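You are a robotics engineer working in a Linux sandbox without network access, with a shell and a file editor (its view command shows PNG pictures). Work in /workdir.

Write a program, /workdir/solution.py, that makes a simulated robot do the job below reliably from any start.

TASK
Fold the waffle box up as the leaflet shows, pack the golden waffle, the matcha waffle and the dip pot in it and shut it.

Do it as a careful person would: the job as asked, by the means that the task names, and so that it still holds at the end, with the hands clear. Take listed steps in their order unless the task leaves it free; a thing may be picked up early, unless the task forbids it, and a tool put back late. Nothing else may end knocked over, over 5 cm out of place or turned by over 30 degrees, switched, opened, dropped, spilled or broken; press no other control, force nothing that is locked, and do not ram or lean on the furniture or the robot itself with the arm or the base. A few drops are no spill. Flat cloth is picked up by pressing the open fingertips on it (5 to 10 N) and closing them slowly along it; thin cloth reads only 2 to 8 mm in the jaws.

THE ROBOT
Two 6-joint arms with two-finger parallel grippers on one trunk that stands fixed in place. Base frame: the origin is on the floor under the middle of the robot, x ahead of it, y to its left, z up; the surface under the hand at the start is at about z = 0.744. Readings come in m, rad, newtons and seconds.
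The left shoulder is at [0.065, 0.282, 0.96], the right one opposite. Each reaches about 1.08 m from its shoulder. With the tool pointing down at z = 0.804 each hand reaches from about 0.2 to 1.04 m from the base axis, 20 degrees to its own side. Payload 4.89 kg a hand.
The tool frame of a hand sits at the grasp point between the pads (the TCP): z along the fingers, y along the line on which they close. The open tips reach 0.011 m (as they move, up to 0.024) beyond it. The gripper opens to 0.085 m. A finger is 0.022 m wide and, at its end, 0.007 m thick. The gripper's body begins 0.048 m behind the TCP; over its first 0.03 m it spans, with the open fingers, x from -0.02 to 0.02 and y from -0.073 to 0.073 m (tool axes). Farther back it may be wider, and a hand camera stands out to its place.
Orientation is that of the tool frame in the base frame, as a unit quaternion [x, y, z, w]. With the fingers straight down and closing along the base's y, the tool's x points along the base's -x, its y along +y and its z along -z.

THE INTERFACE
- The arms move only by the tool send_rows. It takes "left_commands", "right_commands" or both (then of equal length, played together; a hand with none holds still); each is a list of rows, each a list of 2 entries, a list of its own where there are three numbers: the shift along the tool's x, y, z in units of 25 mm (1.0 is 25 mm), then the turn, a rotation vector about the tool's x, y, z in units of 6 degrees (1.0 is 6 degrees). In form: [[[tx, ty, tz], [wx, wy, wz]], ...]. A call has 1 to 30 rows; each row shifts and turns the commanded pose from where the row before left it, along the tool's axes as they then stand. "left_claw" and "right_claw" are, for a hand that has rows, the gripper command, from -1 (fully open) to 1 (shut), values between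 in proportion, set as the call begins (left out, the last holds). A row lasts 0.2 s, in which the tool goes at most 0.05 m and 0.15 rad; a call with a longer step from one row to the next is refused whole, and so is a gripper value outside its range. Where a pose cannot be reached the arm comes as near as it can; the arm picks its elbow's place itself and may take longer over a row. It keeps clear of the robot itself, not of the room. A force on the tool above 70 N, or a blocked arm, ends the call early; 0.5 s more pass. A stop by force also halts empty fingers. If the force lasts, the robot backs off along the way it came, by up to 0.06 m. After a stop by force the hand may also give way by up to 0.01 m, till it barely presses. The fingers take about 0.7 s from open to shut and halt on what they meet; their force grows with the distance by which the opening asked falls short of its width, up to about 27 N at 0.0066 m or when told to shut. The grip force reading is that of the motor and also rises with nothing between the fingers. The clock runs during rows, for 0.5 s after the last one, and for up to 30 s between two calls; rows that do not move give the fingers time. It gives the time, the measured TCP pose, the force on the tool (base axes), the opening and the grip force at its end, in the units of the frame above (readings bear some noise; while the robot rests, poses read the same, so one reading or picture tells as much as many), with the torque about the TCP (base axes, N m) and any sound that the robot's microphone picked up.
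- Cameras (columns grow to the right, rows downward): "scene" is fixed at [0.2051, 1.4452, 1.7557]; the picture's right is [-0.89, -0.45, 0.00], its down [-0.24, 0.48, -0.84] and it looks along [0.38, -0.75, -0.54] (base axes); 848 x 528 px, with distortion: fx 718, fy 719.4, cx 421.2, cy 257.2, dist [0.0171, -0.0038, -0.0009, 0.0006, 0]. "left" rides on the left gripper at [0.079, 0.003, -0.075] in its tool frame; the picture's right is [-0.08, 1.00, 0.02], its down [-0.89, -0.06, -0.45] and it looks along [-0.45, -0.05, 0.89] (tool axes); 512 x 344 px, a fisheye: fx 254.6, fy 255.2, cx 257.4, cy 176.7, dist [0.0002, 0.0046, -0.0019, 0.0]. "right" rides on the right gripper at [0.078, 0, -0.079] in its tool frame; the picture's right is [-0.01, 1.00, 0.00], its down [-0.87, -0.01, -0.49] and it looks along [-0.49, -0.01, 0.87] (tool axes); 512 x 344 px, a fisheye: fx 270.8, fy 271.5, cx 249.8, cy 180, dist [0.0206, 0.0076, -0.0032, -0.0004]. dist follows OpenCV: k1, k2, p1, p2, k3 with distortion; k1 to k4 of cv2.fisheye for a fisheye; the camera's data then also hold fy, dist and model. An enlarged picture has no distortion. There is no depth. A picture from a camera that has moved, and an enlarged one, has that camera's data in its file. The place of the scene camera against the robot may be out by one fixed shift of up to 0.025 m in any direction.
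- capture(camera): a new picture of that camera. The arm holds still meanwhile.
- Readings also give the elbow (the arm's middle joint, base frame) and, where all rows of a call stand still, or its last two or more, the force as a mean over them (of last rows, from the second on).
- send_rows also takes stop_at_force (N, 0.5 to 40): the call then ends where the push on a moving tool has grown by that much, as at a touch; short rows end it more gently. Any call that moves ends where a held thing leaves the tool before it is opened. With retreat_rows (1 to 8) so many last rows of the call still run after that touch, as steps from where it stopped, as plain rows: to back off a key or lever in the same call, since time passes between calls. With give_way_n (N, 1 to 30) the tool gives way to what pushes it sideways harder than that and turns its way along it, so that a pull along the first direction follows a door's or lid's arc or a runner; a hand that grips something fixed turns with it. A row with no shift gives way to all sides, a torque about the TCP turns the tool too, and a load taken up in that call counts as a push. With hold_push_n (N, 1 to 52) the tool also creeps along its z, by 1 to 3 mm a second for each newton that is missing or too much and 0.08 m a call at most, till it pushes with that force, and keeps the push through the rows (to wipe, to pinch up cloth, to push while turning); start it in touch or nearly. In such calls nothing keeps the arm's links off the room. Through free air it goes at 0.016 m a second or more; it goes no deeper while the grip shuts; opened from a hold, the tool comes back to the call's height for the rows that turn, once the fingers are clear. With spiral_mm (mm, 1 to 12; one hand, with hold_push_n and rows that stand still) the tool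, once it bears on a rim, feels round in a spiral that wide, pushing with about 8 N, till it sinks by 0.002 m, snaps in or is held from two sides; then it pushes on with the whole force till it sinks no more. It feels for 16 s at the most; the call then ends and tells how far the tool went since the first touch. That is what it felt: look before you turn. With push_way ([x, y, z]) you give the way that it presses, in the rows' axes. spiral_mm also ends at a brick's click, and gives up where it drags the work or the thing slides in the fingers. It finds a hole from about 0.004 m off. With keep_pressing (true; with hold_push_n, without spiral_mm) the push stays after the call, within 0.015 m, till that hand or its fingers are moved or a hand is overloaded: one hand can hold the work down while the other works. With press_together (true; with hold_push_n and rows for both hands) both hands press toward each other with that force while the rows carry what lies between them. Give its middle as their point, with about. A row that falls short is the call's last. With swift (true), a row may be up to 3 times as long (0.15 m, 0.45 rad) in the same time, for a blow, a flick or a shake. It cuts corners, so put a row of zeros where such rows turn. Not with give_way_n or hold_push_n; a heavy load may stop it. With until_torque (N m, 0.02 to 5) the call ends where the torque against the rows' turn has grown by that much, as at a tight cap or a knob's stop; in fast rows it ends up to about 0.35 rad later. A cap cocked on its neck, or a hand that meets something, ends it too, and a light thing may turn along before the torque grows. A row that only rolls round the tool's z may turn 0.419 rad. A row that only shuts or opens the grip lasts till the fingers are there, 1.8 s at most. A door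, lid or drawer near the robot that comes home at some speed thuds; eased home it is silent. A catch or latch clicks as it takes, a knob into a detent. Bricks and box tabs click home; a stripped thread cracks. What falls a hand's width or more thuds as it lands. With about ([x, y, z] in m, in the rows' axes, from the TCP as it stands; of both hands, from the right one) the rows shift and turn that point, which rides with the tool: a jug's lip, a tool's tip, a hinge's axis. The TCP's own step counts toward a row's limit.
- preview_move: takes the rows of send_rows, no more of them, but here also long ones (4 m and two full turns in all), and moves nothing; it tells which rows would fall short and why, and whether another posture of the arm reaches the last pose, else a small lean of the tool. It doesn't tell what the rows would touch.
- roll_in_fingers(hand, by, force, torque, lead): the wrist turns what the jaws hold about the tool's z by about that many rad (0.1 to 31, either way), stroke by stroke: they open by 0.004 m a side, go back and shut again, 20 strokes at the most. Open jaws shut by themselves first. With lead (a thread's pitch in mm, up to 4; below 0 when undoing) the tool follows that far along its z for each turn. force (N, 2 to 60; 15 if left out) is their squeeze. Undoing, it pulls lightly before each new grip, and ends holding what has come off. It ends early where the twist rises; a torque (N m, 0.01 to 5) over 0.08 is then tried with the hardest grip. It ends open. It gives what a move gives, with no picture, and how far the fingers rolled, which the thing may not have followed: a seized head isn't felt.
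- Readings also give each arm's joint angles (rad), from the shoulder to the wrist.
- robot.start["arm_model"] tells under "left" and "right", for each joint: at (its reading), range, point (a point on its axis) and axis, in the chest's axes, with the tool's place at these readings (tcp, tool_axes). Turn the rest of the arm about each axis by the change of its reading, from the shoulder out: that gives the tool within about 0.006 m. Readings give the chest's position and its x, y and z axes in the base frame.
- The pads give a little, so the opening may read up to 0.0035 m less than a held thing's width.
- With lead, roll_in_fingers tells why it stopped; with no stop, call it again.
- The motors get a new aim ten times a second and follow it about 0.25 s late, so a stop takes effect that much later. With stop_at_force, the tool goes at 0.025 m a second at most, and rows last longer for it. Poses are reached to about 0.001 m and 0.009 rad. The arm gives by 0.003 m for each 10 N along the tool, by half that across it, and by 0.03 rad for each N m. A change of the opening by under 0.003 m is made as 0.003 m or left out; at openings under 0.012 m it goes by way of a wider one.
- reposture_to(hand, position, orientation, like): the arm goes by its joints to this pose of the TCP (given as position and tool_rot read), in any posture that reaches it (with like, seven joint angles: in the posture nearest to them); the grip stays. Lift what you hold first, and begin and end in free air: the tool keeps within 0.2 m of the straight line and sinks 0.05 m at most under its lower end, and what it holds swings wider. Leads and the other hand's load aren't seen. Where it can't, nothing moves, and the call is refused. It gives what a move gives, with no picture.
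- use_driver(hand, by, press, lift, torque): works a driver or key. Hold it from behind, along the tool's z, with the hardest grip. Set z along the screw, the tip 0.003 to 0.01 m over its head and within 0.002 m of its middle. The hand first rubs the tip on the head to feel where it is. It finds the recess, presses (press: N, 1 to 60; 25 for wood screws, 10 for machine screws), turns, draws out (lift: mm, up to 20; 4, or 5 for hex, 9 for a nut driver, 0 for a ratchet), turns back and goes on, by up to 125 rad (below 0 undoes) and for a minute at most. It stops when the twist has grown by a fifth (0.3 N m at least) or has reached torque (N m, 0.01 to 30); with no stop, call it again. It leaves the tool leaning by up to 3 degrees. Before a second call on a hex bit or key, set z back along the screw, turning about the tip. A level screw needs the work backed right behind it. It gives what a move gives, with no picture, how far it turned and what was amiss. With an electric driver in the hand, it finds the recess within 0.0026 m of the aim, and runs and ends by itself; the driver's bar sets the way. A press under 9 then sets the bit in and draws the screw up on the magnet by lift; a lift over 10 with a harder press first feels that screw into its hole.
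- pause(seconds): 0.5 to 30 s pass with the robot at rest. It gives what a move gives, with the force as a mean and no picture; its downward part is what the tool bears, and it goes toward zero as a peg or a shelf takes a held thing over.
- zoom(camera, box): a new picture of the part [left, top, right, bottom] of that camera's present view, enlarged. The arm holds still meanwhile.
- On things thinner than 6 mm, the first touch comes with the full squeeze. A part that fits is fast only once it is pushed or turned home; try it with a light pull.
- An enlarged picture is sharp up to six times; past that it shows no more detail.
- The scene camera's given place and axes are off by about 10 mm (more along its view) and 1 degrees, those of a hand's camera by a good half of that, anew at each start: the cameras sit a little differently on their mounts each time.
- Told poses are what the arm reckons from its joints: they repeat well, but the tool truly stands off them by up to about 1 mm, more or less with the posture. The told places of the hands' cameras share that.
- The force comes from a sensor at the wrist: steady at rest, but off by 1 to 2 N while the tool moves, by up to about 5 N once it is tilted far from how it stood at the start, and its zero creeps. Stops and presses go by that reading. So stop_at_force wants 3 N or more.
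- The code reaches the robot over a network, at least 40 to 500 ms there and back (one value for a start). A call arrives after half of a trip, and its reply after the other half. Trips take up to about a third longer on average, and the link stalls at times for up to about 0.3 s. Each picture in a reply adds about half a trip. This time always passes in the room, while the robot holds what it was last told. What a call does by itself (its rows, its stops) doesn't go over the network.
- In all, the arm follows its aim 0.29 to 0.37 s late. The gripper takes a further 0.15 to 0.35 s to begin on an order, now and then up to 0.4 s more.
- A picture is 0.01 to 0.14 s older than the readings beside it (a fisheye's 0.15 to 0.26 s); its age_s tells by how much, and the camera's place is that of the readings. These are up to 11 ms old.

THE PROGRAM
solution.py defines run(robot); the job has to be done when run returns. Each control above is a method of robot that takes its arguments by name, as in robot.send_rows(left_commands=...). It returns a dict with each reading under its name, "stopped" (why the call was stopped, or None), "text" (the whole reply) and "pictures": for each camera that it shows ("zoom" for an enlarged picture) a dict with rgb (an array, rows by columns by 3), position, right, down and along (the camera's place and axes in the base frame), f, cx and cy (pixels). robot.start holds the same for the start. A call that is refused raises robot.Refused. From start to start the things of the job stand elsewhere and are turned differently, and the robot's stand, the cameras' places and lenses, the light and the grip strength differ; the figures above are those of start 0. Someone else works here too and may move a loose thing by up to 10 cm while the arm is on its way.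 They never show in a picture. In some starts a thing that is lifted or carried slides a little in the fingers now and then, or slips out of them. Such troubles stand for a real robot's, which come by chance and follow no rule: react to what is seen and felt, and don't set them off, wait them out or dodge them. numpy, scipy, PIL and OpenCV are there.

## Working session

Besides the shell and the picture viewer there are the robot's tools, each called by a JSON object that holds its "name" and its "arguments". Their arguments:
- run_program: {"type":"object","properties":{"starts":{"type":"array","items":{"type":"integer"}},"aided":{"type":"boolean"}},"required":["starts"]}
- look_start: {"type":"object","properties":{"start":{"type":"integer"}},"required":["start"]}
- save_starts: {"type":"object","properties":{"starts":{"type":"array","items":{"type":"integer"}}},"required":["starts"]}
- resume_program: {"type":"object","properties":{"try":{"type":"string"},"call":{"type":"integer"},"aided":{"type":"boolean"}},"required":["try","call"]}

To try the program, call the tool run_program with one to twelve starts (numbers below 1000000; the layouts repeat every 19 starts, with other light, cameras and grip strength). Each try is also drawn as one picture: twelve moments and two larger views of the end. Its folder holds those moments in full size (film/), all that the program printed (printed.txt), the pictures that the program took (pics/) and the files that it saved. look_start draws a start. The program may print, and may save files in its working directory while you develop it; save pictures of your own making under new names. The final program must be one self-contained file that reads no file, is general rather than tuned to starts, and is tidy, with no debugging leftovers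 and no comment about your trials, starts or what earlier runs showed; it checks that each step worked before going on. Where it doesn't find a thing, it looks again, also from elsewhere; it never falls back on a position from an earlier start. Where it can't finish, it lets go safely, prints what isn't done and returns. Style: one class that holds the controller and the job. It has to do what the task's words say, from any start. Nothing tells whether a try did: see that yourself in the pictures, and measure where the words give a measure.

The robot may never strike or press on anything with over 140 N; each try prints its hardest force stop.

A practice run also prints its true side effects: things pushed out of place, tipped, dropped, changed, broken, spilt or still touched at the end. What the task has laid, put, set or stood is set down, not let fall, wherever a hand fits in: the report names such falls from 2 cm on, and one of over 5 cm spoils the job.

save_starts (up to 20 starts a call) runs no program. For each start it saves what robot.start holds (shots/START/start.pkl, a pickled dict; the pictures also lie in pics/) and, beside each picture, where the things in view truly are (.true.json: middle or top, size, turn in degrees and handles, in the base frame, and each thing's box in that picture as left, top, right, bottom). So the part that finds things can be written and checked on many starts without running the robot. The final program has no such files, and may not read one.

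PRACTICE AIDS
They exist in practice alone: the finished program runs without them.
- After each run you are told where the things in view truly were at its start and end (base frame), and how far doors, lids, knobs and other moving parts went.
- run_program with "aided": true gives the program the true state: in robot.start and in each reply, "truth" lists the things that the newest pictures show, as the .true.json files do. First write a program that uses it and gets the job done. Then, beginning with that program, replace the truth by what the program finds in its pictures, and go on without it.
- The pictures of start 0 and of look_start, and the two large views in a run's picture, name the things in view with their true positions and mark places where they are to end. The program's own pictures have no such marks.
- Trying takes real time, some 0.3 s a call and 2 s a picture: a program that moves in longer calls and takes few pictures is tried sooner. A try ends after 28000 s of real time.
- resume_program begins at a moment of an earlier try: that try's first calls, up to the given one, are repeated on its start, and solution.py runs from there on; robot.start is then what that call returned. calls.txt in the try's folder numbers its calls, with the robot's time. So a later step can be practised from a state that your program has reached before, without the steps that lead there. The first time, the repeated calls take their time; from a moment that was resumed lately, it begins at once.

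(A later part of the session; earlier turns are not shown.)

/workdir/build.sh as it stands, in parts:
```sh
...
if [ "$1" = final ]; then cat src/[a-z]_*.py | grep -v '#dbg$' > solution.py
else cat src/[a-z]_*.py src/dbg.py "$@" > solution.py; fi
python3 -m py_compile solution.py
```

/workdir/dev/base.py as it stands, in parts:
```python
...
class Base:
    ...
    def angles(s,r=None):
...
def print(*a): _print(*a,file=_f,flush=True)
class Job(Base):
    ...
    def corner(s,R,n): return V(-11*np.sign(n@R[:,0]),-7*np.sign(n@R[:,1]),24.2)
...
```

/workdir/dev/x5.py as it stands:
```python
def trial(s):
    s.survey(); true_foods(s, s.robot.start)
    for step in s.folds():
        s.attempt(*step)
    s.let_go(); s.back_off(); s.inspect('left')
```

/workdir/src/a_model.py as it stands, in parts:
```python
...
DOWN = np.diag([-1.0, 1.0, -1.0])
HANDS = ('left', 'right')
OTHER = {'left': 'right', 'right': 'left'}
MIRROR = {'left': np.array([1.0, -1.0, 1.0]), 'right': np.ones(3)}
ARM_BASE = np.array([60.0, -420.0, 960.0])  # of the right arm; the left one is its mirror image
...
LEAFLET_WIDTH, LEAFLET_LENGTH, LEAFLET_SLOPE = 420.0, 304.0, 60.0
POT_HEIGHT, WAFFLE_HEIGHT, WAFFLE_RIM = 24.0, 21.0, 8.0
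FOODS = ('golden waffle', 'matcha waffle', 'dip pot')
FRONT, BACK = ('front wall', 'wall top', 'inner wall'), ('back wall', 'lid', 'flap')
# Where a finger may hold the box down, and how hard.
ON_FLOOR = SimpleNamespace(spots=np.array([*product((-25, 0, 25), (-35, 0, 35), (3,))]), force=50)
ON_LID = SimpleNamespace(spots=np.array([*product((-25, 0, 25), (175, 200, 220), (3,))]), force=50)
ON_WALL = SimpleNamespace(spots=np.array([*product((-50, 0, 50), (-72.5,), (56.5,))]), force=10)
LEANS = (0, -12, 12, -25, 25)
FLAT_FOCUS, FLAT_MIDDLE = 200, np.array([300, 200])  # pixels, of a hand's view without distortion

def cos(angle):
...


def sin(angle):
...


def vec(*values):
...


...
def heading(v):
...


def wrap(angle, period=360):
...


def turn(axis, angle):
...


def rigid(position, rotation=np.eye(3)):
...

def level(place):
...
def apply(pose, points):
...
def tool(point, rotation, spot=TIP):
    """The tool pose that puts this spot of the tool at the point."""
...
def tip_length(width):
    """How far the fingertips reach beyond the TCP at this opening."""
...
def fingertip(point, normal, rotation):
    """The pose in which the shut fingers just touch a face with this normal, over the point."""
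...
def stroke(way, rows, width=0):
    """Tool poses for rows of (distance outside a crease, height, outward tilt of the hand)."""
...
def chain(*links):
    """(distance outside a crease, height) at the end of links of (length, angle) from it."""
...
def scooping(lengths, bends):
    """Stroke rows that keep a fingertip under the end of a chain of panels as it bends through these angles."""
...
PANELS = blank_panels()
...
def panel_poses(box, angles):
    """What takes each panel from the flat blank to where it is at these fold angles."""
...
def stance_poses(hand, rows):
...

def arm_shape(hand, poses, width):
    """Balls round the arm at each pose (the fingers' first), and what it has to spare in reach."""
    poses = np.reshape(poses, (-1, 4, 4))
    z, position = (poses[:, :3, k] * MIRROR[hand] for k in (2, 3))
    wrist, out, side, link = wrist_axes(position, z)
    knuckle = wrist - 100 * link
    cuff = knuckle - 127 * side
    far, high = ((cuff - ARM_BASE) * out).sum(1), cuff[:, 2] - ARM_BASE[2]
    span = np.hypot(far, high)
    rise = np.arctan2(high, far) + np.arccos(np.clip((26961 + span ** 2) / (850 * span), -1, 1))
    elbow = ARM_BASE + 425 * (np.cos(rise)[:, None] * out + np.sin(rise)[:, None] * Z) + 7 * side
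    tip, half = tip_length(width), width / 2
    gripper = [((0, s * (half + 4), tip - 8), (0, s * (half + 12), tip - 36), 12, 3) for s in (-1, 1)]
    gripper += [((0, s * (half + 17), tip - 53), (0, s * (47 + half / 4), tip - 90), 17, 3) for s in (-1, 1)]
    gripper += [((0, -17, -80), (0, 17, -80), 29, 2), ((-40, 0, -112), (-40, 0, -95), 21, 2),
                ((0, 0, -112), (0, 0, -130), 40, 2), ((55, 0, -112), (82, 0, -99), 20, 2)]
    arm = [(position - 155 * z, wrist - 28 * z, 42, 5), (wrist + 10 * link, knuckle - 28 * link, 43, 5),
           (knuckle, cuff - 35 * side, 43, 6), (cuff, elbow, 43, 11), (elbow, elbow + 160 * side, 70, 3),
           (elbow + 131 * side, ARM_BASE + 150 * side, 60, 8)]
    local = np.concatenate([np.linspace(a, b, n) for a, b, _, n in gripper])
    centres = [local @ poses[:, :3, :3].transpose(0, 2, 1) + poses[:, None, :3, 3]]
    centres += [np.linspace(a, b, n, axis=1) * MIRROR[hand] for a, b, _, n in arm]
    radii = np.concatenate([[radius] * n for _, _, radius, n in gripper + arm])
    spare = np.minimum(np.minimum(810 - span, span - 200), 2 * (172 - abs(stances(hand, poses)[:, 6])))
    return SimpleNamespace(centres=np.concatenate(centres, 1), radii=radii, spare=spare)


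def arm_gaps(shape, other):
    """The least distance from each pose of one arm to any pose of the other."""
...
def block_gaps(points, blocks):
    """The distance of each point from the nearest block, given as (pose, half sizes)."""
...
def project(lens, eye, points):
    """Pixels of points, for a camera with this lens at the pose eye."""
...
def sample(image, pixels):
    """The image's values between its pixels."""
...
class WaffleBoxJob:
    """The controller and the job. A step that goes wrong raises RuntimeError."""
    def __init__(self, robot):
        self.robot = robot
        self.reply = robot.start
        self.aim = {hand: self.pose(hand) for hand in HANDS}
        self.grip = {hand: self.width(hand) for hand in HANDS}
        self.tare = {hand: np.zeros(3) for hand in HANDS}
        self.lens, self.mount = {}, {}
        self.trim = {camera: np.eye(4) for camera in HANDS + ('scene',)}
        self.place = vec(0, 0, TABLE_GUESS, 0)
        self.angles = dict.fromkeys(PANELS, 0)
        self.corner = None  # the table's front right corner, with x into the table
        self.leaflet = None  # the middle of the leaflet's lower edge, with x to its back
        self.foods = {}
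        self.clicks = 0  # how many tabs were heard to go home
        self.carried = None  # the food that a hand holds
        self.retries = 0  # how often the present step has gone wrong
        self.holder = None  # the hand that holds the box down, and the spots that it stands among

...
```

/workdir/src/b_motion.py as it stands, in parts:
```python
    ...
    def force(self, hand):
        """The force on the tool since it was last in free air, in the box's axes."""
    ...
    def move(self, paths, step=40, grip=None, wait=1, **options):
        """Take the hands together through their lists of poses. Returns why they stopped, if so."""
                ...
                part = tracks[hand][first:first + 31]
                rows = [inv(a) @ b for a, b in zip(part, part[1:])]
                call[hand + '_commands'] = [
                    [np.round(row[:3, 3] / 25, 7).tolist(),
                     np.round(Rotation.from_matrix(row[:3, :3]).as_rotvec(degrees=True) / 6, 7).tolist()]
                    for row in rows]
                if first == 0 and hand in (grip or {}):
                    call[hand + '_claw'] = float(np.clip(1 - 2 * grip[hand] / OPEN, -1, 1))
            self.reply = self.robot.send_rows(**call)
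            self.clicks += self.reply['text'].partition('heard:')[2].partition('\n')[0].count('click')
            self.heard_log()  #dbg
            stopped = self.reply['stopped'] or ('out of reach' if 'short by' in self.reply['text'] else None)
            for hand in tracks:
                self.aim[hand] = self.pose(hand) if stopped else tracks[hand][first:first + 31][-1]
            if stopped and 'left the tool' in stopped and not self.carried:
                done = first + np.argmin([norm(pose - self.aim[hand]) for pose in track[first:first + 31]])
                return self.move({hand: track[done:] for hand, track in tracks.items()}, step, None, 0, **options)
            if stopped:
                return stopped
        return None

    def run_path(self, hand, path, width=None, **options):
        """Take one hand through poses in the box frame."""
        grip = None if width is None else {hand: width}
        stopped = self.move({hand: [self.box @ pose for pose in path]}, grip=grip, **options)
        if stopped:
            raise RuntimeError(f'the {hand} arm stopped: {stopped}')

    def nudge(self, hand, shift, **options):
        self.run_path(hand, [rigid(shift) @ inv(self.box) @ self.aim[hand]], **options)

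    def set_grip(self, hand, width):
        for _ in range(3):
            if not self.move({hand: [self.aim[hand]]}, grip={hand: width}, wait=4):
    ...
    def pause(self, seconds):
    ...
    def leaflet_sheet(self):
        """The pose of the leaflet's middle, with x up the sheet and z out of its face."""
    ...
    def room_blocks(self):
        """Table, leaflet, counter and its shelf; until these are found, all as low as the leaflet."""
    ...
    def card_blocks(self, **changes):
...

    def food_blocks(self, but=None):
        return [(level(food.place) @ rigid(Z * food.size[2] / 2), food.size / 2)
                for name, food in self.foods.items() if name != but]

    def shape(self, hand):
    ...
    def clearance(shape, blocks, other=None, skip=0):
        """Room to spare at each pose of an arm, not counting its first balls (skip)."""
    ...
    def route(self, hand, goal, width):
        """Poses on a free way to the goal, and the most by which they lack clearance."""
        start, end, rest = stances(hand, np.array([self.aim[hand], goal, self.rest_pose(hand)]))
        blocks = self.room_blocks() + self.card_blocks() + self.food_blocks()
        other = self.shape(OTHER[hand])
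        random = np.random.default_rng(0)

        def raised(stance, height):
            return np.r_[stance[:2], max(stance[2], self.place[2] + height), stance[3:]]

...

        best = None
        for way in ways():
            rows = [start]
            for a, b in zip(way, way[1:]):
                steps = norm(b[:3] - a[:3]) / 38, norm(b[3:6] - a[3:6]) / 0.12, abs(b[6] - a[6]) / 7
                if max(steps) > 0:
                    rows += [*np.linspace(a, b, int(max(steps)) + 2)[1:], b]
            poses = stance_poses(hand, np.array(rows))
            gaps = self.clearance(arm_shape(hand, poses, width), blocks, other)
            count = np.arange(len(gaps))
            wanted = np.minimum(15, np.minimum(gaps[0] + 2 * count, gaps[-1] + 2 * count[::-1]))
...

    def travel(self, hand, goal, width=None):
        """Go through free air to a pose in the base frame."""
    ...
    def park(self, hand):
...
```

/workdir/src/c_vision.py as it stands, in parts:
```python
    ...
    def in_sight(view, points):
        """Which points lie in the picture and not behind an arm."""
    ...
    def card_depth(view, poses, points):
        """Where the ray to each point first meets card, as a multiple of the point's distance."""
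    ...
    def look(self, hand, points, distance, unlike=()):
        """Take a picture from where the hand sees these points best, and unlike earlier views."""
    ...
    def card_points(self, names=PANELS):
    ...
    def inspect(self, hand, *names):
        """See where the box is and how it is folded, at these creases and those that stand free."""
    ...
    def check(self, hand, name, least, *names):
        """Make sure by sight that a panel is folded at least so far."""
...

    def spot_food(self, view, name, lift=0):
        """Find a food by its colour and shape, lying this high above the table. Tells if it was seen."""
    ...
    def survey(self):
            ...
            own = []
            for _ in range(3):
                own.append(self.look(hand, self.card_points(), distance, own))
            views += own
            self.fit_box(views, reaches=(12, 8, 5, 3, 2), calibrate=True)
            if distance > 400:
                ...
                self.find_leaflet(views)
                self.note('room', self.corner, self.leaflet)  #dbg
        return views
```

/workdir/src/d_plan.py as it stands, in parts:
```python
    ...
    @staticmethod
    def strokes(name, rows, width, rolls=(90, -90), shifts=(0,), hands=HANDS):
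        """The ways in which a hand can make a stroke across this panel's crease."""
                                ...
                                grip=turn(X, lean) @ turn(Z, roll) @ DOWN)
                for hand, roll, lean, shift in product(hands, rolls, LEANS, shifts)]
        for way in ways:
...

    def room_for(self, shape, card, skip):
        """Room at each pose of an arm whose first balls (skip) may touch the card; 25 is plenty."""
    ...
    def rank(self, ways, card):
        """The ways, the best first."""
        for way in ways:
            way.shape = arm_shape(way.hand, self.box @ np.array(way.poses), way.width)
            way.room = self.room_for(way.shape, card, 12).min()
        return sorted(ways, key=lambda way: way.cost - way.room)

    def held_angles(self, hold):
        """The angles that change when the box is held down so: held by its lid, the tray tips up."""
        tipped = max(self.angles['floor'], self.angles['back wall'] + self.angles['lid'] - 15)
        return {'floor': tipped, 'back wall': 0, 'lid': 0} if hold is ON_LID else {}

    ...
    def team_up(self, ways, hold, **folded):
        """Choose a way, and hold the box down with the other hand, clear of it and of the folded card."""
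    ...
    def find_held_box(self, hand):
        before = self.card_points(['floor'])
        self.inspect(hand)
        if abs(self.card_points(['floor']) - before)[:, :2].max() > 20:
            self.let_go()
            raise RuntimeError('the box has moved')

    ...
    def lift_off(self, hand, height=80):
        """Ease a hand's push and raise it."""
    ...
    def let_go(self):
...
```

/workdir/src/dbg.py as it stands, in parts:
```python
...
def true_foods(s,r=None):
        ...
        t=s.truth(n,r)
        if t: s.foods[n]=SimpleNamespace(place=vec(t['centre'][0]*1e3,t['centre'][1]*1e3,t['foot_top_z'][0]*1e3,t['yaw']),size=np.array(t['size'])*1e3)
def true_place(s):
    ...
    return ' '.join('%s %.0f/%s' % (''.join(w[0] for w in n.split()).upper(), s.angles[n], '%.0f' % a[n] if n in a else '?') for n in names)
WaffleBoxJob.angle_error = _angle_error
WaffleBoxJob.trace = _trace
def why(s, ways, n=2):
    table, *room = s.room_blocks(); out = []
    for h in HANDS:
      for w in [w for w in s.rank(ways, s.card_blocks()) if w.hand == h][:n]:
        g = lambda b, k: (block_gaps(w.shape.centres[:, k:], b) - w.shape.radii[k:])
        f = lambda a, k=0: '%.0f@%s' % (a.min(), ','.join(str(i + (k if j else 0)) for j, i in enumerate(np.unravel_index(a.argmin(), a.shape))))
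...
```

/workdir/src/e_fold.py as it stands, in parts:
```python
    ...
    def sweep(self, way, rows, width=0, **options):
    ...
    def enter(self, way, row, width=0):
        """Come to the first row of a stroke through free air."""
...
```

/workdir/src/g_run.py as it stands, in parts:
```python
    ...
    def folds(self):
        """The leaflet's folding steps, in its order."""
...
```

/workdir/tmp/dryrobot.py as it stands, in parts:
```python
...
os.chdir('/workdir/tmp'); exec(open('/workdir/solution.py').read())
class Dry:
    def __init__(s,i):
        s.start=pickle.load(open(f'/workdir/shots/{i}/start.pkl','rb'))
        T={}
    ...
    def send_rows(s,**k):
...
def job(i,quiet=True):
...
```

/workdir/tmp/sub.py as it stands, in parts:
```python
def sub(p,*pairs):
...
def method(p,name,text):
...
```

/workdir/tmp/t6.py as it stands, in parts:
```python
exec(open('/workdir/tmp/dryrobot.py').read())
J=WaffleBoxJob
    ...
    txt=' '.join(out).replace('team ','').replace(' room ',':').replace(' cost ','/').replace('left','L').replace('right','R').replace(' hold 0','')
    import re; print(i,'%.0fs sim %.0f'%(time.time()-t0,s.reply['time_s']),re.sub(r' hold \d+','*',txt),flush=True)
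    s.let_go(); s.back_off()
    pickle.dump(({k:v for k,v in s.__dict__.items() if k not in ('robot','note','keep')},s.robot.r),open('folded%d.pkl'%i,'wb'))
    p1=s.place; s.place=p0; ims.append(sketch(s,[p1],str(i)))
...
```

```bash
cd /workdir && cat > tmp/e1.py <<'EOF'
exec(open('/workdir/tmp/sub.py').read())
sub('src/a_model.py',
("def arm_shape(hand, poses, width):","def arm_shape(hand, poses, width, load=()):"),
("((55, 0, -112), (82, 0, -99), 20, 2)]","((55, 0, -112), (82, 0, -99), 20, 2), *load]"),
("""        self.foods = {}
""","""        self.foods = {}  # those on the table, with their places in the base frame
        self.packed = {}  # those in the box, with their places in its frame
"""),
("self.carried = None  # the food that a hand holds","self.carried = None  # the size of the food in the moving hand, and its pose in the tool frame"))
sub('src/b_motion.py',
("""            self.reply = self.robot.send_rows(**call)
""","""            try:
                self.reply = self.robot.send_rows(**call)
            except self.robot.Refused as refusal:
                return str(refusal)
"""),
("""            if stopped and 'left the tool' in stopped and not self.carried:
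                done = first + np.argmin([norm(pose - self.aim[hand]) for pose in track[first:first + 31]])
                return self.move({hand: track[done:] for hand, track in tracks.items()}, step, None, 0, **options)
            if stopped:
                return stopped
        return None
""","""            if stopped:
                self.keep_holding(paths)
                if 'left the tool' not in stopped:
                    return stopped
                done = first + np.argmin([norm(pose - self.aim[hand]) for pose in track[first:first + 31]])
                return self.move({hand: track[done:] for hand, track in tracks.items()}, step, grip, 0, **options)
        return None

    def keep_holding(self, moving):
        \"\"\"A stop also ends the push of the hand that holds the box down; take that up again.\"\"\"
        if self.holder and self.holder.hand not in moving:
            hand = self.holder.hand
            if self.force(hand)[2] < self.holder.hold.force / 2:
                goal, self.aim[hand] = self.aim[hand], self.pose(hand)
                self.move({hand: [goal]}, step=4)
"""),
("""        for _ in range(3):
            if not self.move({hand: [self.aim[hand]]}, grip={hand: width}, wait=4):
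                return
""","""        self.move({hand: [self.aim[hand]]}, grip={hand: width}, wait=2 if abs(width - self.grip[hand]) < 30 else 4)
"""),
("""    def food_blocks(self, but=None):
        return [(level(food.place) @ rigid(Z * food.size[2] / 2), food.size / 2)
                for name, food in self.foods.items() if name != but]
""","""    def food_blocks(self):
        return [(frame @ level(food.place) @ rigid(Z * food.size[2] / 2), food.size / 2)
                for frame, foods in ((np.eye(4), self.foods), (self.box, self.packed)) for food in foods.values()]
"""),
("""            poses = stance_poses(hand, np.array(rows))
            gaps = self.clearance(arm_shape(hand, poses, width), blocks, other)
""","""            poses, load = stance_poses(hand, np.array(rows)), []
            if self.carried:
                held, half = self.carried.pose, np.ptp(self.carried.size[:2]) / 2
                load = [(*apply(held, vec((-half, 0, 12), (half, 0, 12))), 30, 3)]
                poses[:, :3, :3] = [turn(Z, yaw) @ held[:3, :3].T for yaw in heading((poses @ held)[:, :3, 0])]
            gaps = self.clearance(arm_shape(hand, poses, width, load), blocks, other)
"""),
('"""Poses on a free way to the goal, and the most by which they lack clearance."""','"""Poses on a free way to the goal, with any food kept level, and the most by which they lack clearance."""'))
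method('src/c_vision.py','spot_food','''
    def table_top(self, cell, height=0):
        """A grid of points this high over the table, from its corner on."""
        x, y = np.meshgrid(np.arange(0, 700, cell), np.arange(0, 1200, cell))
        return apply(level(np.r_[self.corner[:2], self.place[2] + height, self.corner[3]]), np.dstack([x, y, 0 * x]))

    def before_leaflet(self, view, points):
        """Which points are neither hidden by the leaflet nor seen against it."""
        eye, rays = apply(inv(self.leaflet_sheet()), view.eye[:3, 3]), apply(inv(self.leaflet_sheet()), points)
        crossing = eye + (rays - eye) * eye[2] / (eye[2] - rays[..., 2:])
        return (rays[..., 2] > 30) | (abs(crossing) > vec(LEAFLET_LENGTH, LEAFLET_WIDTH, 1) / 2 + 4).any(-1)

    def coloured_like(self, view, name, points):
        """Which points have this food's colour, judged against the grey of the table."""
        table = self.table_top(8)
        bare = self.in_sight(view, table) & self.before_leaflet(view, table)
        bare &= np.isinf(self.card_depth(view, panel_poses(self.box, self.angles), table))
        if bare.sum() < 50:
            return np.zeros(points.shape[:-1], bool)
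        colours, greys = (np.log(sample(view.rgb, project(view.lens, view.eye, p)) + 4) for p in (points, table))
        red, green, blue = np.moveaxis(colours - np.median(greys[bare], 0), -1, 0)
        return {'golden waffle': (green - blue > 0.48) & (red - green > 0.08) & (red > -0.5),
                'matcha waffle': (green - blue > 0.35) & (red - green < 0.0) & (green > -0.7),
                'dip pot': (blue > 0.5) & (red - blue < 0.25)}[name]

    def spot_food(self, view, name, lift=0):
        """A food's place and size from its colour and shape, if it is seen lying this high above the table."""
        pot, cell = name == 'dip pot', 1.25
        grid = self.table_top(cell, lift + RIM_HEIGHTS[name])
        rough, unhindered = grid[::6, ::6], SimpleNamespace(lens=view.lens, eye=view.eye, arms=[])
        in_frame = np.uint8(self.in_sight(unhindered, rough) & self.before_leaflet(view, rough))
        mask = self.coloured_like(view, name, grid) * cv2.resize(in_frame, grid.shape[1::-1])
        found = {}
        for contour in cv2.findContours(cv2.medianBlur(mask, 3), cv2.RETR_EXTERNAL, cv2.CHAIN_APPROX_NONE)[0]:
            middle, sides, yaw = cv2.minAreaRect(contour)
            length, width = cell * (max(sides) + 0.3), cell * (min(sides) + 0.3)
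            filled = cv2.contourArea(cv2.convexHull(contour)) * cell ** 2 / (length * width)
            if pot:
                likely = 36 < width < 60 and length < 1.12 * width and 0.68 < filled < 0.86
                length = width = (length + width) / 2
            else:
                likely = 86 < length < 125 and 1.7 < length / width < 2.45 and filled > 0.8
            if likely:
                place = np.r_[apply(level(self.corner), cell * vec(*middle, 0))[:2], self.place[2] + lift,
                              self.corner[3] + yaw + 90 * (sides[1] > sides[0])]
                size = vec(length, width, POT_HEIGHT if pot else WAFFLE_HEIGHT)
                found[filled] = SimpleNamespace(name=name, place=place, size=size)
        self.mask = mask  #dbg
        return found[max(found)] if found else None

    def food_shift(self, hand, food, pose):
        """How far from this pose the hand's camera sees a food; None if it is nowhere near."""
        spots = vec(*product(np.linspace(-0.46, 0.46, 7), np.linspace(-0.44, 0.44, 7), (0,)))
        if food.name == 'dip pot':
            spots /= np.maximum(norm(spots, axis=1, keepdims=True) / 0.44, 1)
        spots = apply(pose, spots * food.size + RIM_HEIGHTS[food.name] * Z)
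        shifts = vec(*product(range(-20, 21), range(-20, 21), (0,)))
        shares = self.coloured_like(self.view(hand), food.name, spots + shifts[:, None]).mean(1)
        best = np.argmax(shares - norm(shifts, axis=1) / 250)
        self.note('food_shift', shifts[best], '%.2f' % shares[best], self.food_error(food.name, pose))  #dbg
        return shifts[best] if shares[best] > 0.6 else None

    def see_foods(self, view):
        """Note where the view shows foods on the table, and tell which."""
        seen = {name: self.spot_food(view, name) for name in FOODS if name not in self.packed}
        self.foods.update({name: food for name, food in seen.items() if food})
        return [name for name, food in seen.items() if food]

    def look_at_table(self, middle, distance, unlike=()):
        hand = min(HANDS, key=lambda hand: norm(middle - ARM_BASE * MIRROR[hand]))
        self.park(OTHER[hand])
        return self.look(hand, middle + distance * vec(*product((-0.3, 0, 0.3), (-0.3, 0, 0.3), (0,))), distance, unlike)

    def find_food(self, name):
        """Look at a food from close by; where it isn't to be seen, search the table for it."""
        views = []
        for along in (None, 250, 500, 750, 1000, 300):
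            if along:
                self.see_foods(self.look_at_table(apply(level(self.corner), vec(230, along, 0)), 400))
            if name in self.foods:
                views.append(self.look_at_table(self.foods.pop(name).place[:3], 230, views))
                if name in self.see_foods(views[-1]):
                    self.note('found', self.foods[name].size, self.food_error(name, level(self.foods[name].place)))  #dbg
                    return self.foods[name]
        raise RuntimeError(f"the {name} can't be found")
''')
sub('src/c_vision.py',("""                self.note('room', self.corner, self.leaflet)  #dbg
        return views
""","""                self.note('room', self.corner, self.leaflet)  #dbg
        for view in views[::-1]:
            self.see_foods(view)
        self.note('foods', *[self.food_error(name, level(food.place)) for name, food in self.foods.items()])  #dbg
        for name in FOODS:
            if name not in self.foods:
                self.find_food(name)
"""))
sub('src/a_model.py',("""POT_HEIGHT, WAFFLE_HEIGHT, WAFFLE_RIM = 24.0, 21.0, 8.0
FOODS = ('golden waffle', 'matcha waffle', 'dip pot')
""","""FOODS = ('golden waffle', 'matcha waffle', 'dip pot')
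POT_HEIGHT, WAFFLE_HEIGHT = 24.0, 21.0
RIM_HEIGHTS = dict(zip(FOODS, (8.0, 8.0, POT_HEIGHT)))  # where each food is widest
PACKING_SPAN = 80.0  # the lid's wings come down this far to either side of the box's middle
"""))
sub('src/d_plan.py',
("self.angles['back wall'] + self.angles['lid'] - 15)","self.angles['back wall'] + self.angles['lid'] - 3)"),
("""        before = self.card_points(['floor'])
        self.inspect(hand)
        if abs(self.card_points(['floor']) - before)[:, :2].max() > 20:
""","""        before = self.box
        self.inspect(hand)
        if abs(apply(self.box - before, PANELS['floor'].corners)).max() > 20:
"""),
("""            way.room = self.room_for(way.shape, card, 12).min()
""","""            way.room = self.room_for(way.shape, card, 12).min()
            if hasattr(way, 'partners'):
                way.partner = self.rank(way.partners, card)[0]
                way.room = min(way.room, way.partner.room, 2 * arm_gaps(way.shape, way.partner.shape).min())
"""),
('"""The ways, the best first."""','"""The ways, the best first. A way may have partners, one of which the other hand is to take."""'))
EOF
python3 tmp/e1.py
cat > src/f_pack.py <<'EOF'

    # ------------------------------------------------------------------ packing

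    def grasps(self, food, frame, slack=24, rise=35):
        """For each hand and grip, the roomiest pose on a food that lies in this frame, and a score for it."""
        width, spins = food.size[1], range(0, 360, 15 if food.name == 'dip pot' else 180)
        grips = [tool(Z * (4 + 8 * cos(lean) + 11 * sin(lean) + abs(sin(cant)) * (width / 2 + 7)),
                      turn(X, cant) @ turn(Y, lean) @ turn(Z, roll) @ DOWN, Z * (tip_length(width) - 8))
                 for lean, cant, roll in GRIPS]
        frames = np.array([[rigid(up * Z) @ frame @ level(vec(0, 0, 0, spin)) for up in (0, rise)] for spin in spins])
        poses = frames @ np.array(grips)[:, None, None]
        rooms = np.concatenate([self.room_for(arm_shape(hand, poses, width + slack), self.card_blocks()[1:], 0)
                                for hand in HANDS]).reshape(-1, len(spins), 2).min(2)
        return [SimpleNamespace(hand=hand, pose=poses[k, room.argmax(), 0], frame=frames[room.argmax(), 0], rise=rise,
                                width=width + slack, score=room.max() + 20 * np.sign(room.max() - 2) - lean / 5 - abs(cant) / 2)
                for (hand, (k, (lean, cant, _))), room in zip(product(HANDS, enumerate(GRIPS)), rooms)]

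    @staticmethod
    def best_grip(picks, puts):
        """The score of the best grip that does for both ends (above 0 if it can be done), and those ends."""
        return max(((min(pick.score, put.score), pick, put) for pick, put in zip(picks, puts)), key=lambda entry: entry[0])

    def free_frames(self, food):
        """Frames on bare table in which the food could be set down, in easy reach."""
        blocks = self.room_blocks()[1:] + self.card_blocks() + self.food_blocks()
        spots = self.table_top(70)[4:, 1:4].reshape(-1, 3)
        spots = spots[np.min([block_gaps(spots + up * Z, blocks) for up in (0, 60, 120)], 0) > 80]
        spots = sorted(spots, key=lambda spot: max(norm(spot - ARM_BASE * MIRROR[hand]) for hand in HANDS))
        return [level(np.r_[spot, yaw]) for spot in spots[:7] for yaw in range(0, 180, 180 if food.name == 'dip pot' else 30)]

    def grip_force(self, hand):
        readings = []
        for _ in range(4):
            self.pause(0.5)
            readings.append(self.reply[hand + '_grasp_force'])
        return np.mean(readings)

    def grip_gently(self, hand, width):
        """Creep up on a food's width, since jaws that meet it at speed crush it; then tighten a little."""
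        for opening in width + np.arange(2.4, -6, -0.4):
            self.set_grip(hand, opening + 4)
            self.set_grip(hand, opening)
            if self.grip_force(hand) > 0.4:
                break
        else:
            raise RuntimeError('the jaws find nothing')
        self.note('touch at %.1f' % opening)  #dbg
        for squeeze in (3.2, 6.4):
            self.set_grip(hand, opening - squeeze)
            if self.grip_force(hand) > 2:
                break

    def lower(self, hand, pose):
        """Go down to a pose in the base frame, slowly enough not to dent a food that is in the way."""
        self.run_path(hand, [inv(self.box) @ pose], step=1, stop_at_force=3.5)

    def pick_up(self, food, pick):
        hand = pick.hand
        self.park(OTHER[hand])
        self.travel(hand, rigid(pick.rise * Z) @ pick.pose, pick.width)
        shift = self.food_shift(hand, food, pick.frame)
        if shift is None or norm(shift) > 8 + 4 * self.retries:
            raise RuntimeError(f'the {food.name} has moved')
        self.lower(hand, pick.pose)
        self.grip_gently(hand, food.size[1])
        self.carried = SimpleNamespace(size=food.size, pose=inv(pick.pose) @ pick.frame)
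        self.nudge(hand, pick.rise * Z, step=8)

    def set_down(self, put, shift=0):
        """Lower the food from above its place, less its shift in the fingers, and let go of it."""
        pose = rigid(1.5 * Z - shift) @ put.pose
        self.move({put.hand: [rigid(put.rise * Z) @ pose]})
        with suppress(RuntimeError):
            self.lower(put.hand, pose)
        landed = self.pose(put.hand)[2, 3] < pose[2, 3] + 10
        if landed:
            self.set_grip(put.hand, put.width)
            self.carried = None
        self.move({put.hand: [rigid(put.rise * Z) @ pose]}, step=10)
        if not landed:
            raise RuntimeError('something is in the way of the food')

    def carry(self, food, pick, put):
        """Take a food from one place to another. If that goes wrong, put it back."""
        hand = pick.hand
        try:
            self.pick_up(food, pick)
            self.travel(hand, rigid(put.rise * Z) @ put.pose)
            if self.grip_force(hand) < 0.3:
                raise RuntimeError(f'the {food.name} has slipped out')
            shift = self.food_shift(hand, food, self.pose(hand) @ self.carried.pose)
            along = put.frame[:3, 0]
            self.set_down(put, 0 if shift is None else along * (shift @ along))
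        finally:
            if self.carried and self.grip_force(hand) > 0.3:
                self.travel(hand, rigid(pick.rise * Z) @ pick.pose)
                self.set_down(pick)
            self.carried = None

    def turn_waffle(self, food):
        """Push one end of a waffle round with a fingertip, so that a hand can take it."""
        ways = []
        for end, side, angle in product((-1, 1), (-1, 1), (25, 50, 75)):
            pivot, spot = -21 * end * X, vec(end * (food.size[0] / 2 - 10), side * food.size[1] / 2, 0)
            frames = [level(food.place) @ tool(pivot, turn(Z, -end * side * part), pivot) for part in np.linspace(0, angle, 5)]
            gain = max(grasp.score for grasp in self.grasps(food, frames[-1]))
            frames = inv(self.box) @ np.array(frames)
            points, normals = frames[:, :3, 3] + frames[:, :3, :3] @ spot, side * frames[:, :3, 1]
            for hand, swing, tilt, roll in product(HANDS, range(-60, 61, 30), (0, 25, 45, 55), (0, 180)):
                if abs(swing) + angle / 2 < 90:
                    rotation = turn(Z, heading(normals[2]) + swing) @ turn(Y, tilt) @ turn(Z, roll) @ DOWN
                    poses = [fingertip(points[k] + gap * normals[k] + (up + 11 * sin(tilt)) * Z, normals[k], rotation)
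                             for k, gap, up in ((0, 14, 40), (0, 14, 4), *product(range(5), (0,), (4,)), (4, 10, 4), (4, 10, 40))]
                    ways.append(SimpleNamespace(hand=hand, poses=poses, width=0, cost=tilt / 10 + abs(swing) / 20 - gain))
        way = next((way for way in self.rank(ways, self.card_blocks()) if way.room > 2), None)
        if way is None or food.name == 'dip pot':
            raise RuntimeError(f'no hand reaches the {food.name}')
        self.note('turn %s room %.0f cost %.0f' % (way.hand, way.room, way.cost))  #dbg
        self.foods[food.name] = food
        self.park(OTHER[way.hand])
        self.travel(way.hand, self.box @ way.poses[0], 0)
        self.lower(way.hand, self.box @ way.poses[1])
        self.run_path(way.hand, way.poses[2:], step=3, stop_at_force=5)

    def pack(self, name):
        """Set a food down in the box; first turn it or move it on the table if no one grip does for that."""
        self.let_go()
        for _ in range(6):
            food = self.find_food(name)
            del self.foods[name]
            if name == 'dip pot':
                edge = min(self.far * other.place[0] - other.size[1] / 2 for other in self.packed.values())
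                across = max(edge - food.size[1] / 2 - 6, (edge - PACKING_SPAN - 1) / 2)
            else:
                across = -22 if self.packed else 20
            slot = vec(self.far * across, 2, 3, 90)
            picks, puts = self.grasps(food, level(food.place)), self.grasps(food, self.box @ level(slot), 8, 70)
            score, pick, put = self.best_grip(picks, puts)
            self.note('direct %s %.0f pick %.0f put %.0f' % (pick.hand, score, *(max(g.score for g in ends) for ends in (picks, puts))))  #dbg
            if score > 0:
                self.carry(food, pick, put)
                self.packed[name] = SimpleNamespace(name=name, place=slot, size=food.size)
                return self.find_packed(put.hand, name)
            if max(pick.score for pick in picks) < 0:
                self.turn_waffle(food)
                continue
            stages = [self.grasps(food, frame) for frame in self.free_frames(food)]
            stage = max(stages, key=lambda stage: min(self.best_grip(picks, stage)[0], self.best_grip(stage, puts)[0] - 12), default=puts)
            score, pick, put = self.best_grip(picks, stage)
            self.note('stage %s %.0f %.0f' % (pick.hand, score, self.best_grip(stage, puts)[0]))  #dbg
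            if score > 0:
                self.carry(food, pick, put)
                self.foods[name] = SimpleNamespace(place=np.r_[put.frame[:3, 3], heading(put.frame[:, 0])], size=food.size)
        raise RuntimeError(f"the {name} can't be brought to the box")

    def find_packed(self, hand, name):
        """Make sure by sight that a food lies on the box's floor, and note where."""
        food = self.packed.pop(name)
        self.inspect(hand)
        views = []
        for distance in (240, 290, 200):
            corners = apply(self.box @ level(food.place), vec(*product((-0.6, 0, 0.6), (-0.6, 0, 0.6), (0,))) * food.size)
            views.append(self.look(hand, corners, distance, views))
            seen = self.spot_food(views[-1], name, 3)
            if seen:
                self.note('packed', seen.size, self.food_error(name, level(seen.place)))  #dbg
                food.place = np.r_[apply(inv(self.box), seen.place[:3]), seen.place[3] - self.place[3]]
                self.note('  at', food.place)  #dbg
                if abs(food.place[:2]).max() < 75:
                    self.packed[name] = food
                    return
        raise RuntimeError(f'the {name} is not in the box')

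    def push_aside(self, name):
        """Push a waffle in the box to the far side, to make room for what comes next."""
        food = self.packed[name]
        start = self.far * food.place[0] - food.size[1] / 2 - 7 - 27 * abs(cos(food.place[3]))
        end = PACKING_SPAN - 2 - sum(other.size[1] for other in self.packed.values())
        rows = [(-80.5 - edge, up, 0) for edge, up in ((start, 75), (start, 5.5), (end, 5.5), (end - 6, 5.5), (end - 6, 75))]
        ways = self.strokes(self.near + ' side', rows, 0, rolls=(0, 180), shifts=(-self.far * food.place[1],), leans=(0,))
        for way in ways:
            way.width = 40
        way = self.team_up(ways, ON_WALL)
        self.travel(way.hand, self.box @ way.poses[0], way.width)
        self.lower(way.hand, self.box @ way.poses[1])
        self.move({way.hand: [self.box @ way.poses[2]]}, step=1.2, stop_at_force=3.5)
        self.log('pushed', way.hand)  #dbg
        self.nudge(way.hand, -6 * self.far * X)
        self.nudge(way.hand, 70 * Z)
        food.place[0] = self.far * (end + food.size[1] / 2)
        try:
            self.find_packed(way.hand, name)
        finally:
            self.packed[name] = food
        if self.far * food.place[0] - food.size[1] / 2 < end - 4:
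            raise RuntimeError(f'the {name} leaves no room')

    # ------------------------------------------------------------------ shutting

    def raise_lid(self, names):
        """Lift the open lid till its creases keep it high enough for a hand to get behind it."""
        wall, lid = self.angles['back wall'], self.angles['lid']
        if wall + lid > 55:
            return
        arc = [(out, max(up, 8), tilt) for out, up, tilt in scooping((53.2, 125), [(wall - 6, lid), (66, lid + 8), (90, 35)])]
        away = [(arc[0][0] + 70, arc[0][1], 55), (arc[0][0] + 80, arc[0][1] + 40, 45)]
        way = self.team_up(self.strokes('back wall', away + arc[::-3], 75), ON_WALL, **dict(zip(names, (90, 35))))
        self.enter(way, away[1], 75)
        self.angles.update(zip(names, (50, 15)))
        self.sweep(way, away[:1] + arc, 75, step=20)
        self.pause(10)
        self.sweep(way, arc[::-1] + away, 75, step=20)
        self.check(way.hand, 'back wall', 35, 'lid')

    def shut(self, names):
        """With the open hand astride the back corner, bring the lid down; tuck the flap in with the other."""
        def astride(lid):
            return 1.8, 44.2, 90 - lid + np.degrees(np.arcsin(12 * sin(lid) / 75))

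        def tucking(way, lid, flap):
            out, up = chain((153, 180), (53.2, 90), (142.9, 90 - lid), (28, 90 - lid - flap), (1.5, 180 - lid - flap))
            normal = vec(-cos(lid + flap), 0, sin(lid + flap))
            return way.frame @ fingertip(vec(out, 0, up), normal, turn(Y, 45) @ way.grip)

        self.raise_lid(names)
        under = [(190, 60, 62), (112.4, 26.6, 62), (75.2, 46.2, 60), (30.2, 50.7, 58)]
        ways = self.strokes('back wall', [*under, *map(astride, (35, 60, 90)), (20, 100, 9)], 75)
        for way in ways:
            way.partners = self.strokes('front wall', [(55, 125, 45), (24, 66, 45), (60, 110, 45)], 0, (0, 180), hands=[OTHER[way.hand]])
            for partner in way.partners:
                partner.poses[1:1] = [tucking(partner, 68, 40), tucking(partner, 76, 108)]
        rear = self.team_up(ways, ON_WALL, **dict(zip(names, (90, 55))))
        front = rear.partner
        self.enter(rear, under[0], 75)
        self.angles.update(zip(names, (90, 55)))
        self.sweep(rear, [*under[1:], *map(astride, (35, 45, 55))], 75, step=15)
        self.holder = None
        self.lift_off(front.hand, 12)
        self.nudge(front.hand, -50 * Y)
        self.travel(front.hand, self.box @ front.poses[0])
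        self.sweep(rear, [astride(68)], 75)
        self.log('68', rear.hand)  #dbg
        self.run_path(front.hand, [tucking(front, 68, flap) for flap in (40, 55, 70, 90, 108)], step=8)
        self.log('tuck', front.hand)  #dbg
        stopped = self.move({front.hand: [self.box @ tucking(front, lid, 108) for lid in range(69, 77)],
                             rear.hand: self.box @ np.array(stroke(rear, map(astride, range(69, 77)), 75))})
        self.log('in', front.hand)  #dbg
        self.log('in', rear.hand)  #dbg
        if stopped:
            raise RuntimeError(f'the arms stopped: {stopped}')
        self.run_path(front.hand, front.poses[-2:], step=15)
        self.sweep(rear, map(astride, range(77, 92)), 75, stop_at_force=12)
        self.angles.update(zip(names, (89, 91, 88)))
        self.pause(20)
        self.log('held', rear.hand)  #dbg
        self.nudge(rear.hand, vec(0, 6, 10), step=2)
        self.sweep(rear, [(20, 100, 9)], 75)
        self.pause(5)
        self.check(rear.hand, 'lid', 84, 'back wall')
EOF
cat > tmp/e1.py <<'EOF'
exec(open('/workdir/tmp/sub.py').read())
sub('src/a_model.py',("LEANS = (0, -12, 12, -25, 25)\n","GRIPS = [*product(range(0, 51, 10), (0, -8, 8), (0, 180))]  # lean, cant and roll of a hand on a food\n"))
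sub('src/d_plan.py',("shifts=(0,), hands=HANDS):","shifts=(0,), hands=HANDS, leans=(0, -12, 12, -25, 25)):"),("product(hands, rolls, LEANS, shifts)","product(hands, rolls, leans, shifts)"))
method('src/g_run.py','folds','''
    def steps(self):
        """The leaflet's folds in its order, then the packing and the lid."""
        near, far = self.near, OTHER[self.near]
        return [*((self.fold_up, side + ' side', ON_FLOOR, 151, 12) for side in (near, far)),
                *((self.fold_ear, f'{side} {end} ear') for end in ('back', 'front') for side in (far, near)),
                (self.break_wall, FRONT, [(15, 7, 15), (72, 12, 15)], (33, 3, 8)),
                (self.roll_front, FRONT),
                (self.break_wall, BACK, [(15, 5, 12), (66, 5, 15), (90, 25, 15)], (30, 5, 12)),
                *((self.fold_up, side + ' wing', ON_LID, 161, 6) for side in (near, far)),
                (self.fold_up, 'flap', ON_LID),
                *((step, name) for name in FOODS[:2] for step in (self.pack, self.push_aside)),
                (self.pack, FOODS[2]),
                (self.shut, BACK)]
''')
sub('src/dbg.py',("WaffleBoxJob.angle_error = _angle_error\n","""WaffleBoxJob.angle_error = _angle_error
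def _food_error(s, name, pose):
    t = s.truth(name)
    if not t: return name[0] + ':?'
    return '%s: true-est %s yaw %.0f t%g %s' % (name[0], apply(inv(pose), np.r_[t['centre'][:2], t['foot_top_z'][0]] * 1e3), wrap(t['yaw'] - heading(pose[:, 0]), 180), t['tilt'], np.int32(np.array(t['size']) * 1e3 + .5))
WaffleBoxJob.food_error = _food_error
"""),("s.foods[n]=SimpleNamespace(place","s.foods[n]=SimpleNamespace(name=n,place"))
sub('tmp/dryrobot.py',("s.foods[n]=SimpleNamespace(place","s.foods[n]=SimpleNamespace(name=n,place"),("class Dry:\n","class Dry:\n    class Refused(Exception): pass\n"))
sub('tmp/t6.py',("s.folds()","s.steps()[:12]"))
EOF
python3 tmp/e1.py
cat > tmp/t8.py <<'EOF'
# dry test of packing + closing from tmp/folded<i>.pkl
exec(open('/workdir/tmp/dryrobot.py').read())
import re
J=WaffleBoxJob
J.force=lambda s,h: 10*Z
J.fit_box=J.match_box=lambda s,*a,**k: 1
J.check=lambda s,h,n,*a: s.inspect(h)
J.trace=J.log=lambda *a:0
J.grip_force=lambda s,h:3
J.food_shift=lambda *a:np.zeros(3)
def spot(s,view,name,lift=0):
    f=s.real[name]
    if lift: f=s.lastpacked[name]; return SimpleNamespace(name=name,size=f.size,place=np.r_[apply(s.box,f.place[:3]),f.place[3]+s.place[3]])
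    if s.in_sight(view,f.place[None,:3])[0]: return SimpleNamespace(name=name,size=f.size,place=f.place)
J.spot_food=spot
fp=J.find_packed
def find_packed(s,h,n): s.lastpacked=dict(s.packed); fp(s,h,n)
J.find_packed=find_packed
ca=J.carry
def carry(s,f,a,b):
    out.append('lean%.0f'%np.degrees(np.arccos(-a.pose[2,2])))
    ca(s,f,a,b); s.real[f.name]=SimpleNamespace(size=f.size,place=np.r_[b.frame[:3,3],heading(b.frame[:,0])])
J.carry=carry
ro=J.route
def route(s,*a):
    r=ro(s,*a)
    if s.carried: out.append('h%.0f'%(r[0][:,2,3].max()-s.place[2])+' OFF'*int(apply(inv(level(s.corner)),r[0][:,:3,3])[:,0].min()<20))
    return r
J.route=route
tw=J.turn_waffle
def turn_waffle(s,f):
    tw(s,f); F=s.turned; s.real[f.name]=SimpleNamespace(size=f.size,place=np.r_[F[:3,3],heading(F[:,0])]); out.append('by%.0f'%wrap(heading(F[:,0])-f.place[3]))
J.turn_waffle=turn_waffle
for i in map(int,sys.argv[1:]):
    s=job(i); out=[]; t0=time.time(); s.real=dict(s.foods)
    st,r=pickle.load(open('folded%d.pkl'%i,'rb')); s.__dict__.update(st); s.robot.r=r; s.holder=None; t1=r['time_s']
    s.note=lambda *a: a[0].startswith(('pressed','found','packed','  at','touch')) or out.append(' '.join(map(str,a)))
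    for f,*a in s.steps()[12:]:
        out.append('|'+f.__name__[:4])
        try: f(*a)
        except (RuntimeError,KeyError) as e: out.append('FAIL '+str(e)); s.carried=None
    txt=' '.join(out).replace('team ','').replace(' room ',':').replace(' cost ','/').replace('left','L').replace('right','R').replace(' hold 0','').replace('direct ','').replace(' pick ',',').replace(' put ',',').replace(' 45,45,45 lean0','')
    print(i,'%.0fs sim %.0f'%(time.time()-t0,s.reply['time_s']-t1),re.sub(r' hold \d+','*',txt),flush=True)
EOF
python3 - <<'EOF'
exec(open('/workdir/tmp/sub.py').read())
sub('src/f_pack.py',("cost=tilt / 10 + abs(swing) / 20 - gain))\n","cost=tilt / 10 + abs(swing) / 20 - gain))\n                    ways[-1].turned = self.box @ frames[-1]  #dbg\n"),
("        self.foods[food.name] = food\n","        self.turned = way.turned  #dbg\n        self.foods[food.name] = food\n"))
EOF
./build.sh dev/x5.py && ./dry.sh tmp/t8.py 0 1 2 3 4 5 6 7 8 9 10 11 12 13 14 15 16 17 18 | cut -c1-420
```

```text
0 13s sim 542 |pack R 43,43,45 lean10 h120 |push FAIL the hands have no:for it |pack R -39,22,-39 stage R 22 -39 lean13 h66 L -39,45,-39 stage L 45 -39 lean0 h61 L -39,45,-39 stage L 45 -39 lean0 h61 L -39,45,-39 stage L 45 -39 lean0 h61 L -39,45,-39 stage L 45 -39 lean0 h61 L -39,45,-39 stage L 45 -39 lean0 h61 FAIL the matcha waffle can't be brought to the box |push FAIL 'matcha waffle' |pack R h120 |shut L* L*
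1 13s sim 601 |pack R 41,41,45 lean20 h276 OFF |push FAIL the hands have no:for it |pack R -41,43,-41 stage R 43 -41 lean10 h62 L -41,45,-41 stage L 45 -41 lean0 h61 L -41,45,-41 stage L 45 -41 lean0 h61 L -41,45,-41 stage L 45 -41 lean0 h61 L -41,45,-41 stage L 45 -41 lean0 h61 L -41,45,-41 stage L 45 -41 lean0 h61 FAIL the matcha waffle can't be brought to the box |push FAIL 'matcha waffle' |pack R 41,41,45 lean20 
2 11s sim 370 |pack R -243,-243,45 turn L:6/93 by50 L -87,-87,45 turn L:25/178 by-25 L -172,-172,45 turn L:25/354 by-25 R -350,-350,45 FAIL no hand reaches the golden waffle |push FAIL 'golden waffle' |pack R 39,43,45 lean13 h120 |push FAIL the hands have no:for it |pack R 31,37,45 lean40 h120 |shut L* L*
3 12s sim 480 |pack R 43,43,45 lean10 h120 |push FAIL the hands have no:for it |pack R -38,32,-38 stage R 32 -38 lean50 h254 L -38,45,-38 stage R 45 -38 lean0 h60 L -38,45,-38 stage R 45 -38 lean0 h60 L -38,45,-38 stage R 45 -38 lean0 h60 L -38,45,-38 stage R 45 -38 lean0 h60 L -38,45,-38 stage R 45 -38 lean0 h60 FAIL the matcha waffle can't be brought to the box |push FAIL 'matcha waffle' |pack R 43,43,45 lean10 h12
4 13s sim 509 |pack R 37,37,45 lean21 h276 OFF |push FAIL the hands have no:for it |pack R -59,-59,-44 turn R:25/-31 by50 R -44,37,-44 stage R 37 -44 lean40 h62 L -44,45,-44 stage R 45 -44 lean0 h60 L -44,45,-44 stage R 45 -44 lean0 h60 L -44,45,-44 stage R 45 -44 lean0 h60 L -44,45,-44 stage R 45 -44 lean0 h60 FAIL the matcha waffle can't be brought to the box |push FAIL 'matcha waffle' |pack R 43,43,45 lean10 h251 
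5 13s sim 552 |pack R 41,41,45 lean20 h254 OFF |push FAIL the hands have no:for it |pack R -111,-111,-39 turn R:5/-14 by25 R -39,22,-39 stage R 22 -39 lean41 h67 L -39,45,-39 stage L 45 -39 lean0 h60 L -39,45,-39 stage L 45 -39 lean0 h60 L -39,45,-39 stage L 45 -39 lean0 h60 L -39,45,-39 stage L 45 -39 lean0 h60 FAIL the matcha waffle can't be brought to the box |push FAIL 'matcha waffle' |pack L 41,41,45 lean20 h120
6 12s sim 480 |pack R h120 |push FAIL the hands have no:for it |pack R -45,41,-45 stage R 41 -45 lean20 h63 L -45,45,-45 stage R 45 -45 lean0 h61 L -45,45,-45 stage R 45 -45 lean0 h61 L -45,45,-45 stage R 45 -45 lean0 h61 L -45,45,-45 stage R 45 -45 lean0 h61 L -45,45,-45 stage R 45 -45 lean0 h61 FAIL the matcha waffle can't be brought to the box |push FAIL 'matcha waffle' |pack R 43,43,44 lean10 h120 |shut L* L*
7 15s sim 536 |pack L h120 |push FAIL the hands have no:for it |pack L -38,43,-38 stage L 43 -38 lean10 h62 L -38,45,-38 stage L 45 -38 lean0 h60 L -38,45,-38 stage L 45 -38 lean0 h60 L -38,45,-38 stage L 45 -38 lean0 h60 L -38,45,-38 stage L 45 -38 lean0 h60 L -38,45,-38 stage L 45 -38 lean0 h60 FAIL the matcha waffle can't be brought to the box |push FAIL 'matcha waffle' |pack L 39,39,45 lean30 h253 |shut move by [
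8 13s sim 644 |pack R 37,43,45 lean21 h422 OFF |push FAIL the hands have no:for it |pack R -51,34,-43 stage R 31 -43 lean50 h61 L -43,45,-43 stage L 45 -43 lean0 h120 L -43,45,-43 stage L 45 -43 lean0 h61 L -43,45,-43 stage L 45 -43 lean0 h61 L -43,45,-43 stage L 45 -43 lean0 h61 L -43,45,-43 stage L 45 -43 lean0 h61 FAIL the matcha waffle can't be brought to the box |push FAIL 'matcha waffle' |pack R 39,39,45 lean30
9 16s sim 703 |pack R -169,-169,45 turn R:18/-24 by50 R -70,32,45 stage R 32 45 lean41 h276 OFF L h250 |push FAIL the hands have no:for it |pack R -43,39,-43 stage R 39 -43 lean13 h66 L -43,45,-43 stage L 45 -43 lean0 h60 L -43,45,-43 stage L 45 -43 lean0 h60 L -43,45,-43 stage L 45 -43 lean0 h60 L -43,45,-43 stage L 45 -43 lean0 h60 L -43,45,-43 stage L 45 -43 lean0 h60 FAIL the matcha waffle can't be brought to the
10 12s sim 587 |pack R h265 |push FAIL the hands have no:for it |pack R -44,45,-44 stage R 45 -44 lean0 h61 L -44,45,-44 stage L 45 -44 lean0 h61 L -44,45,-44 stage L 45 -44 lean0 h61 L -44,45,-44 stage L 45 -44 lean0 h61 L -44,45,-44 stage L 45 -44 lean0 h61 L -44,45,-44 stage L 45 -44 lean0 h61 FAIL the matcha waffle can't be brought to the box |push FAIL 'matcha waffle' |pack R 43,43,45 lean10 h250 |shut R* R*
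11 12s sim 500 |pack L h120 |push FAIL the hands have no:for it |pack L -42,45,-42 stage L 45 -42 lean0 h61 L -42,45,-42 stage L 45 -42 lean0 h61 L -42,45,-42 stage L 45 -42 lean0 h61 L -42,45,-42 stage L 45 -42 lean0 h61 L -42,45,-42 stage L 45 -42 lean0 h61 L -42,45,-42 stage L 45 -42 lean0 h61 FAIL the matcha waffle can't be brought to the box |push FAIL 'matcha waffle' |pack R 32,33,45 lean40 h120 |shut L* L*
12 12s sim 500 |pack R h250 |push FAIL the hands have no:for it |pack R -40,45,-40 stage R 45 -40 lean0 h61 L -40,45,-40 stage R 45 -40 lean0 h61 L -40,45,-40 stage R 45 -40 lean0 h61 L -40,45,-40 stage R 45 -40 lean0 h61 L -40,45,-40 stage R 45 -40 lean0 h61 L -40,45,-40 stage R 45 -40 lean0 h61 FAIL the matcha waffle can't be brought to the box |push FAIL 'matcha waffle' |pack R 43,43,45 lean10 h276 OFF |shut R* R*
13 12s sim 506 |pack R 26,39,45 lean30 h276 OFF |push FAIL the hands have no:for it |pack R -40,45,-40 stage R 45 -40 lean0 h60 L -40,45,-40 stage R 45 -40 lean0 h60 L -40,45,-40 stage R 45 -40 lean0 h60 L -40,45,-40 stage R 45 -40 lean0 h60 L -40,45,-40 stage R 45 -40 lean0 h60 L -40,45,-40 stage R 45 -40 lean0 h60 FAIL the matcha waffle can't be brought to the box |push FAIL 'matcha waffle' |pack R 41,41,45 lean20 
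14 13s sim 602 |pack R 34,37,45 lean40 h208 OFF |push FAIL the hands have no:for it |pack R -42,39,-42 stage R 39 -42 lean30 h238 OFF L -42,45,-42 stage L 45 -42 lean0 h60 L -42,45,-42 stage L 45 -42 lean0 h60 L -42,45,-42 stage L 45 -42 lean0 h60 L -42,45,-42 stage L 45 -42 lean0 h60 L -42,45,-42 stage L 45 -42 lean0 h60 FAIL the matcha waffle can't be brought to the box |push FAIL 'matcha waffle' |pack R 43,43,45 l
Traceback (most recent call last):
 File "/workdir/tmp/t8.py", line 40, in <module>
 try: f(*a)
 ~^^^^
 File "<string>", line 1439, in pack
ValueError: min() iterable argument is empty
```

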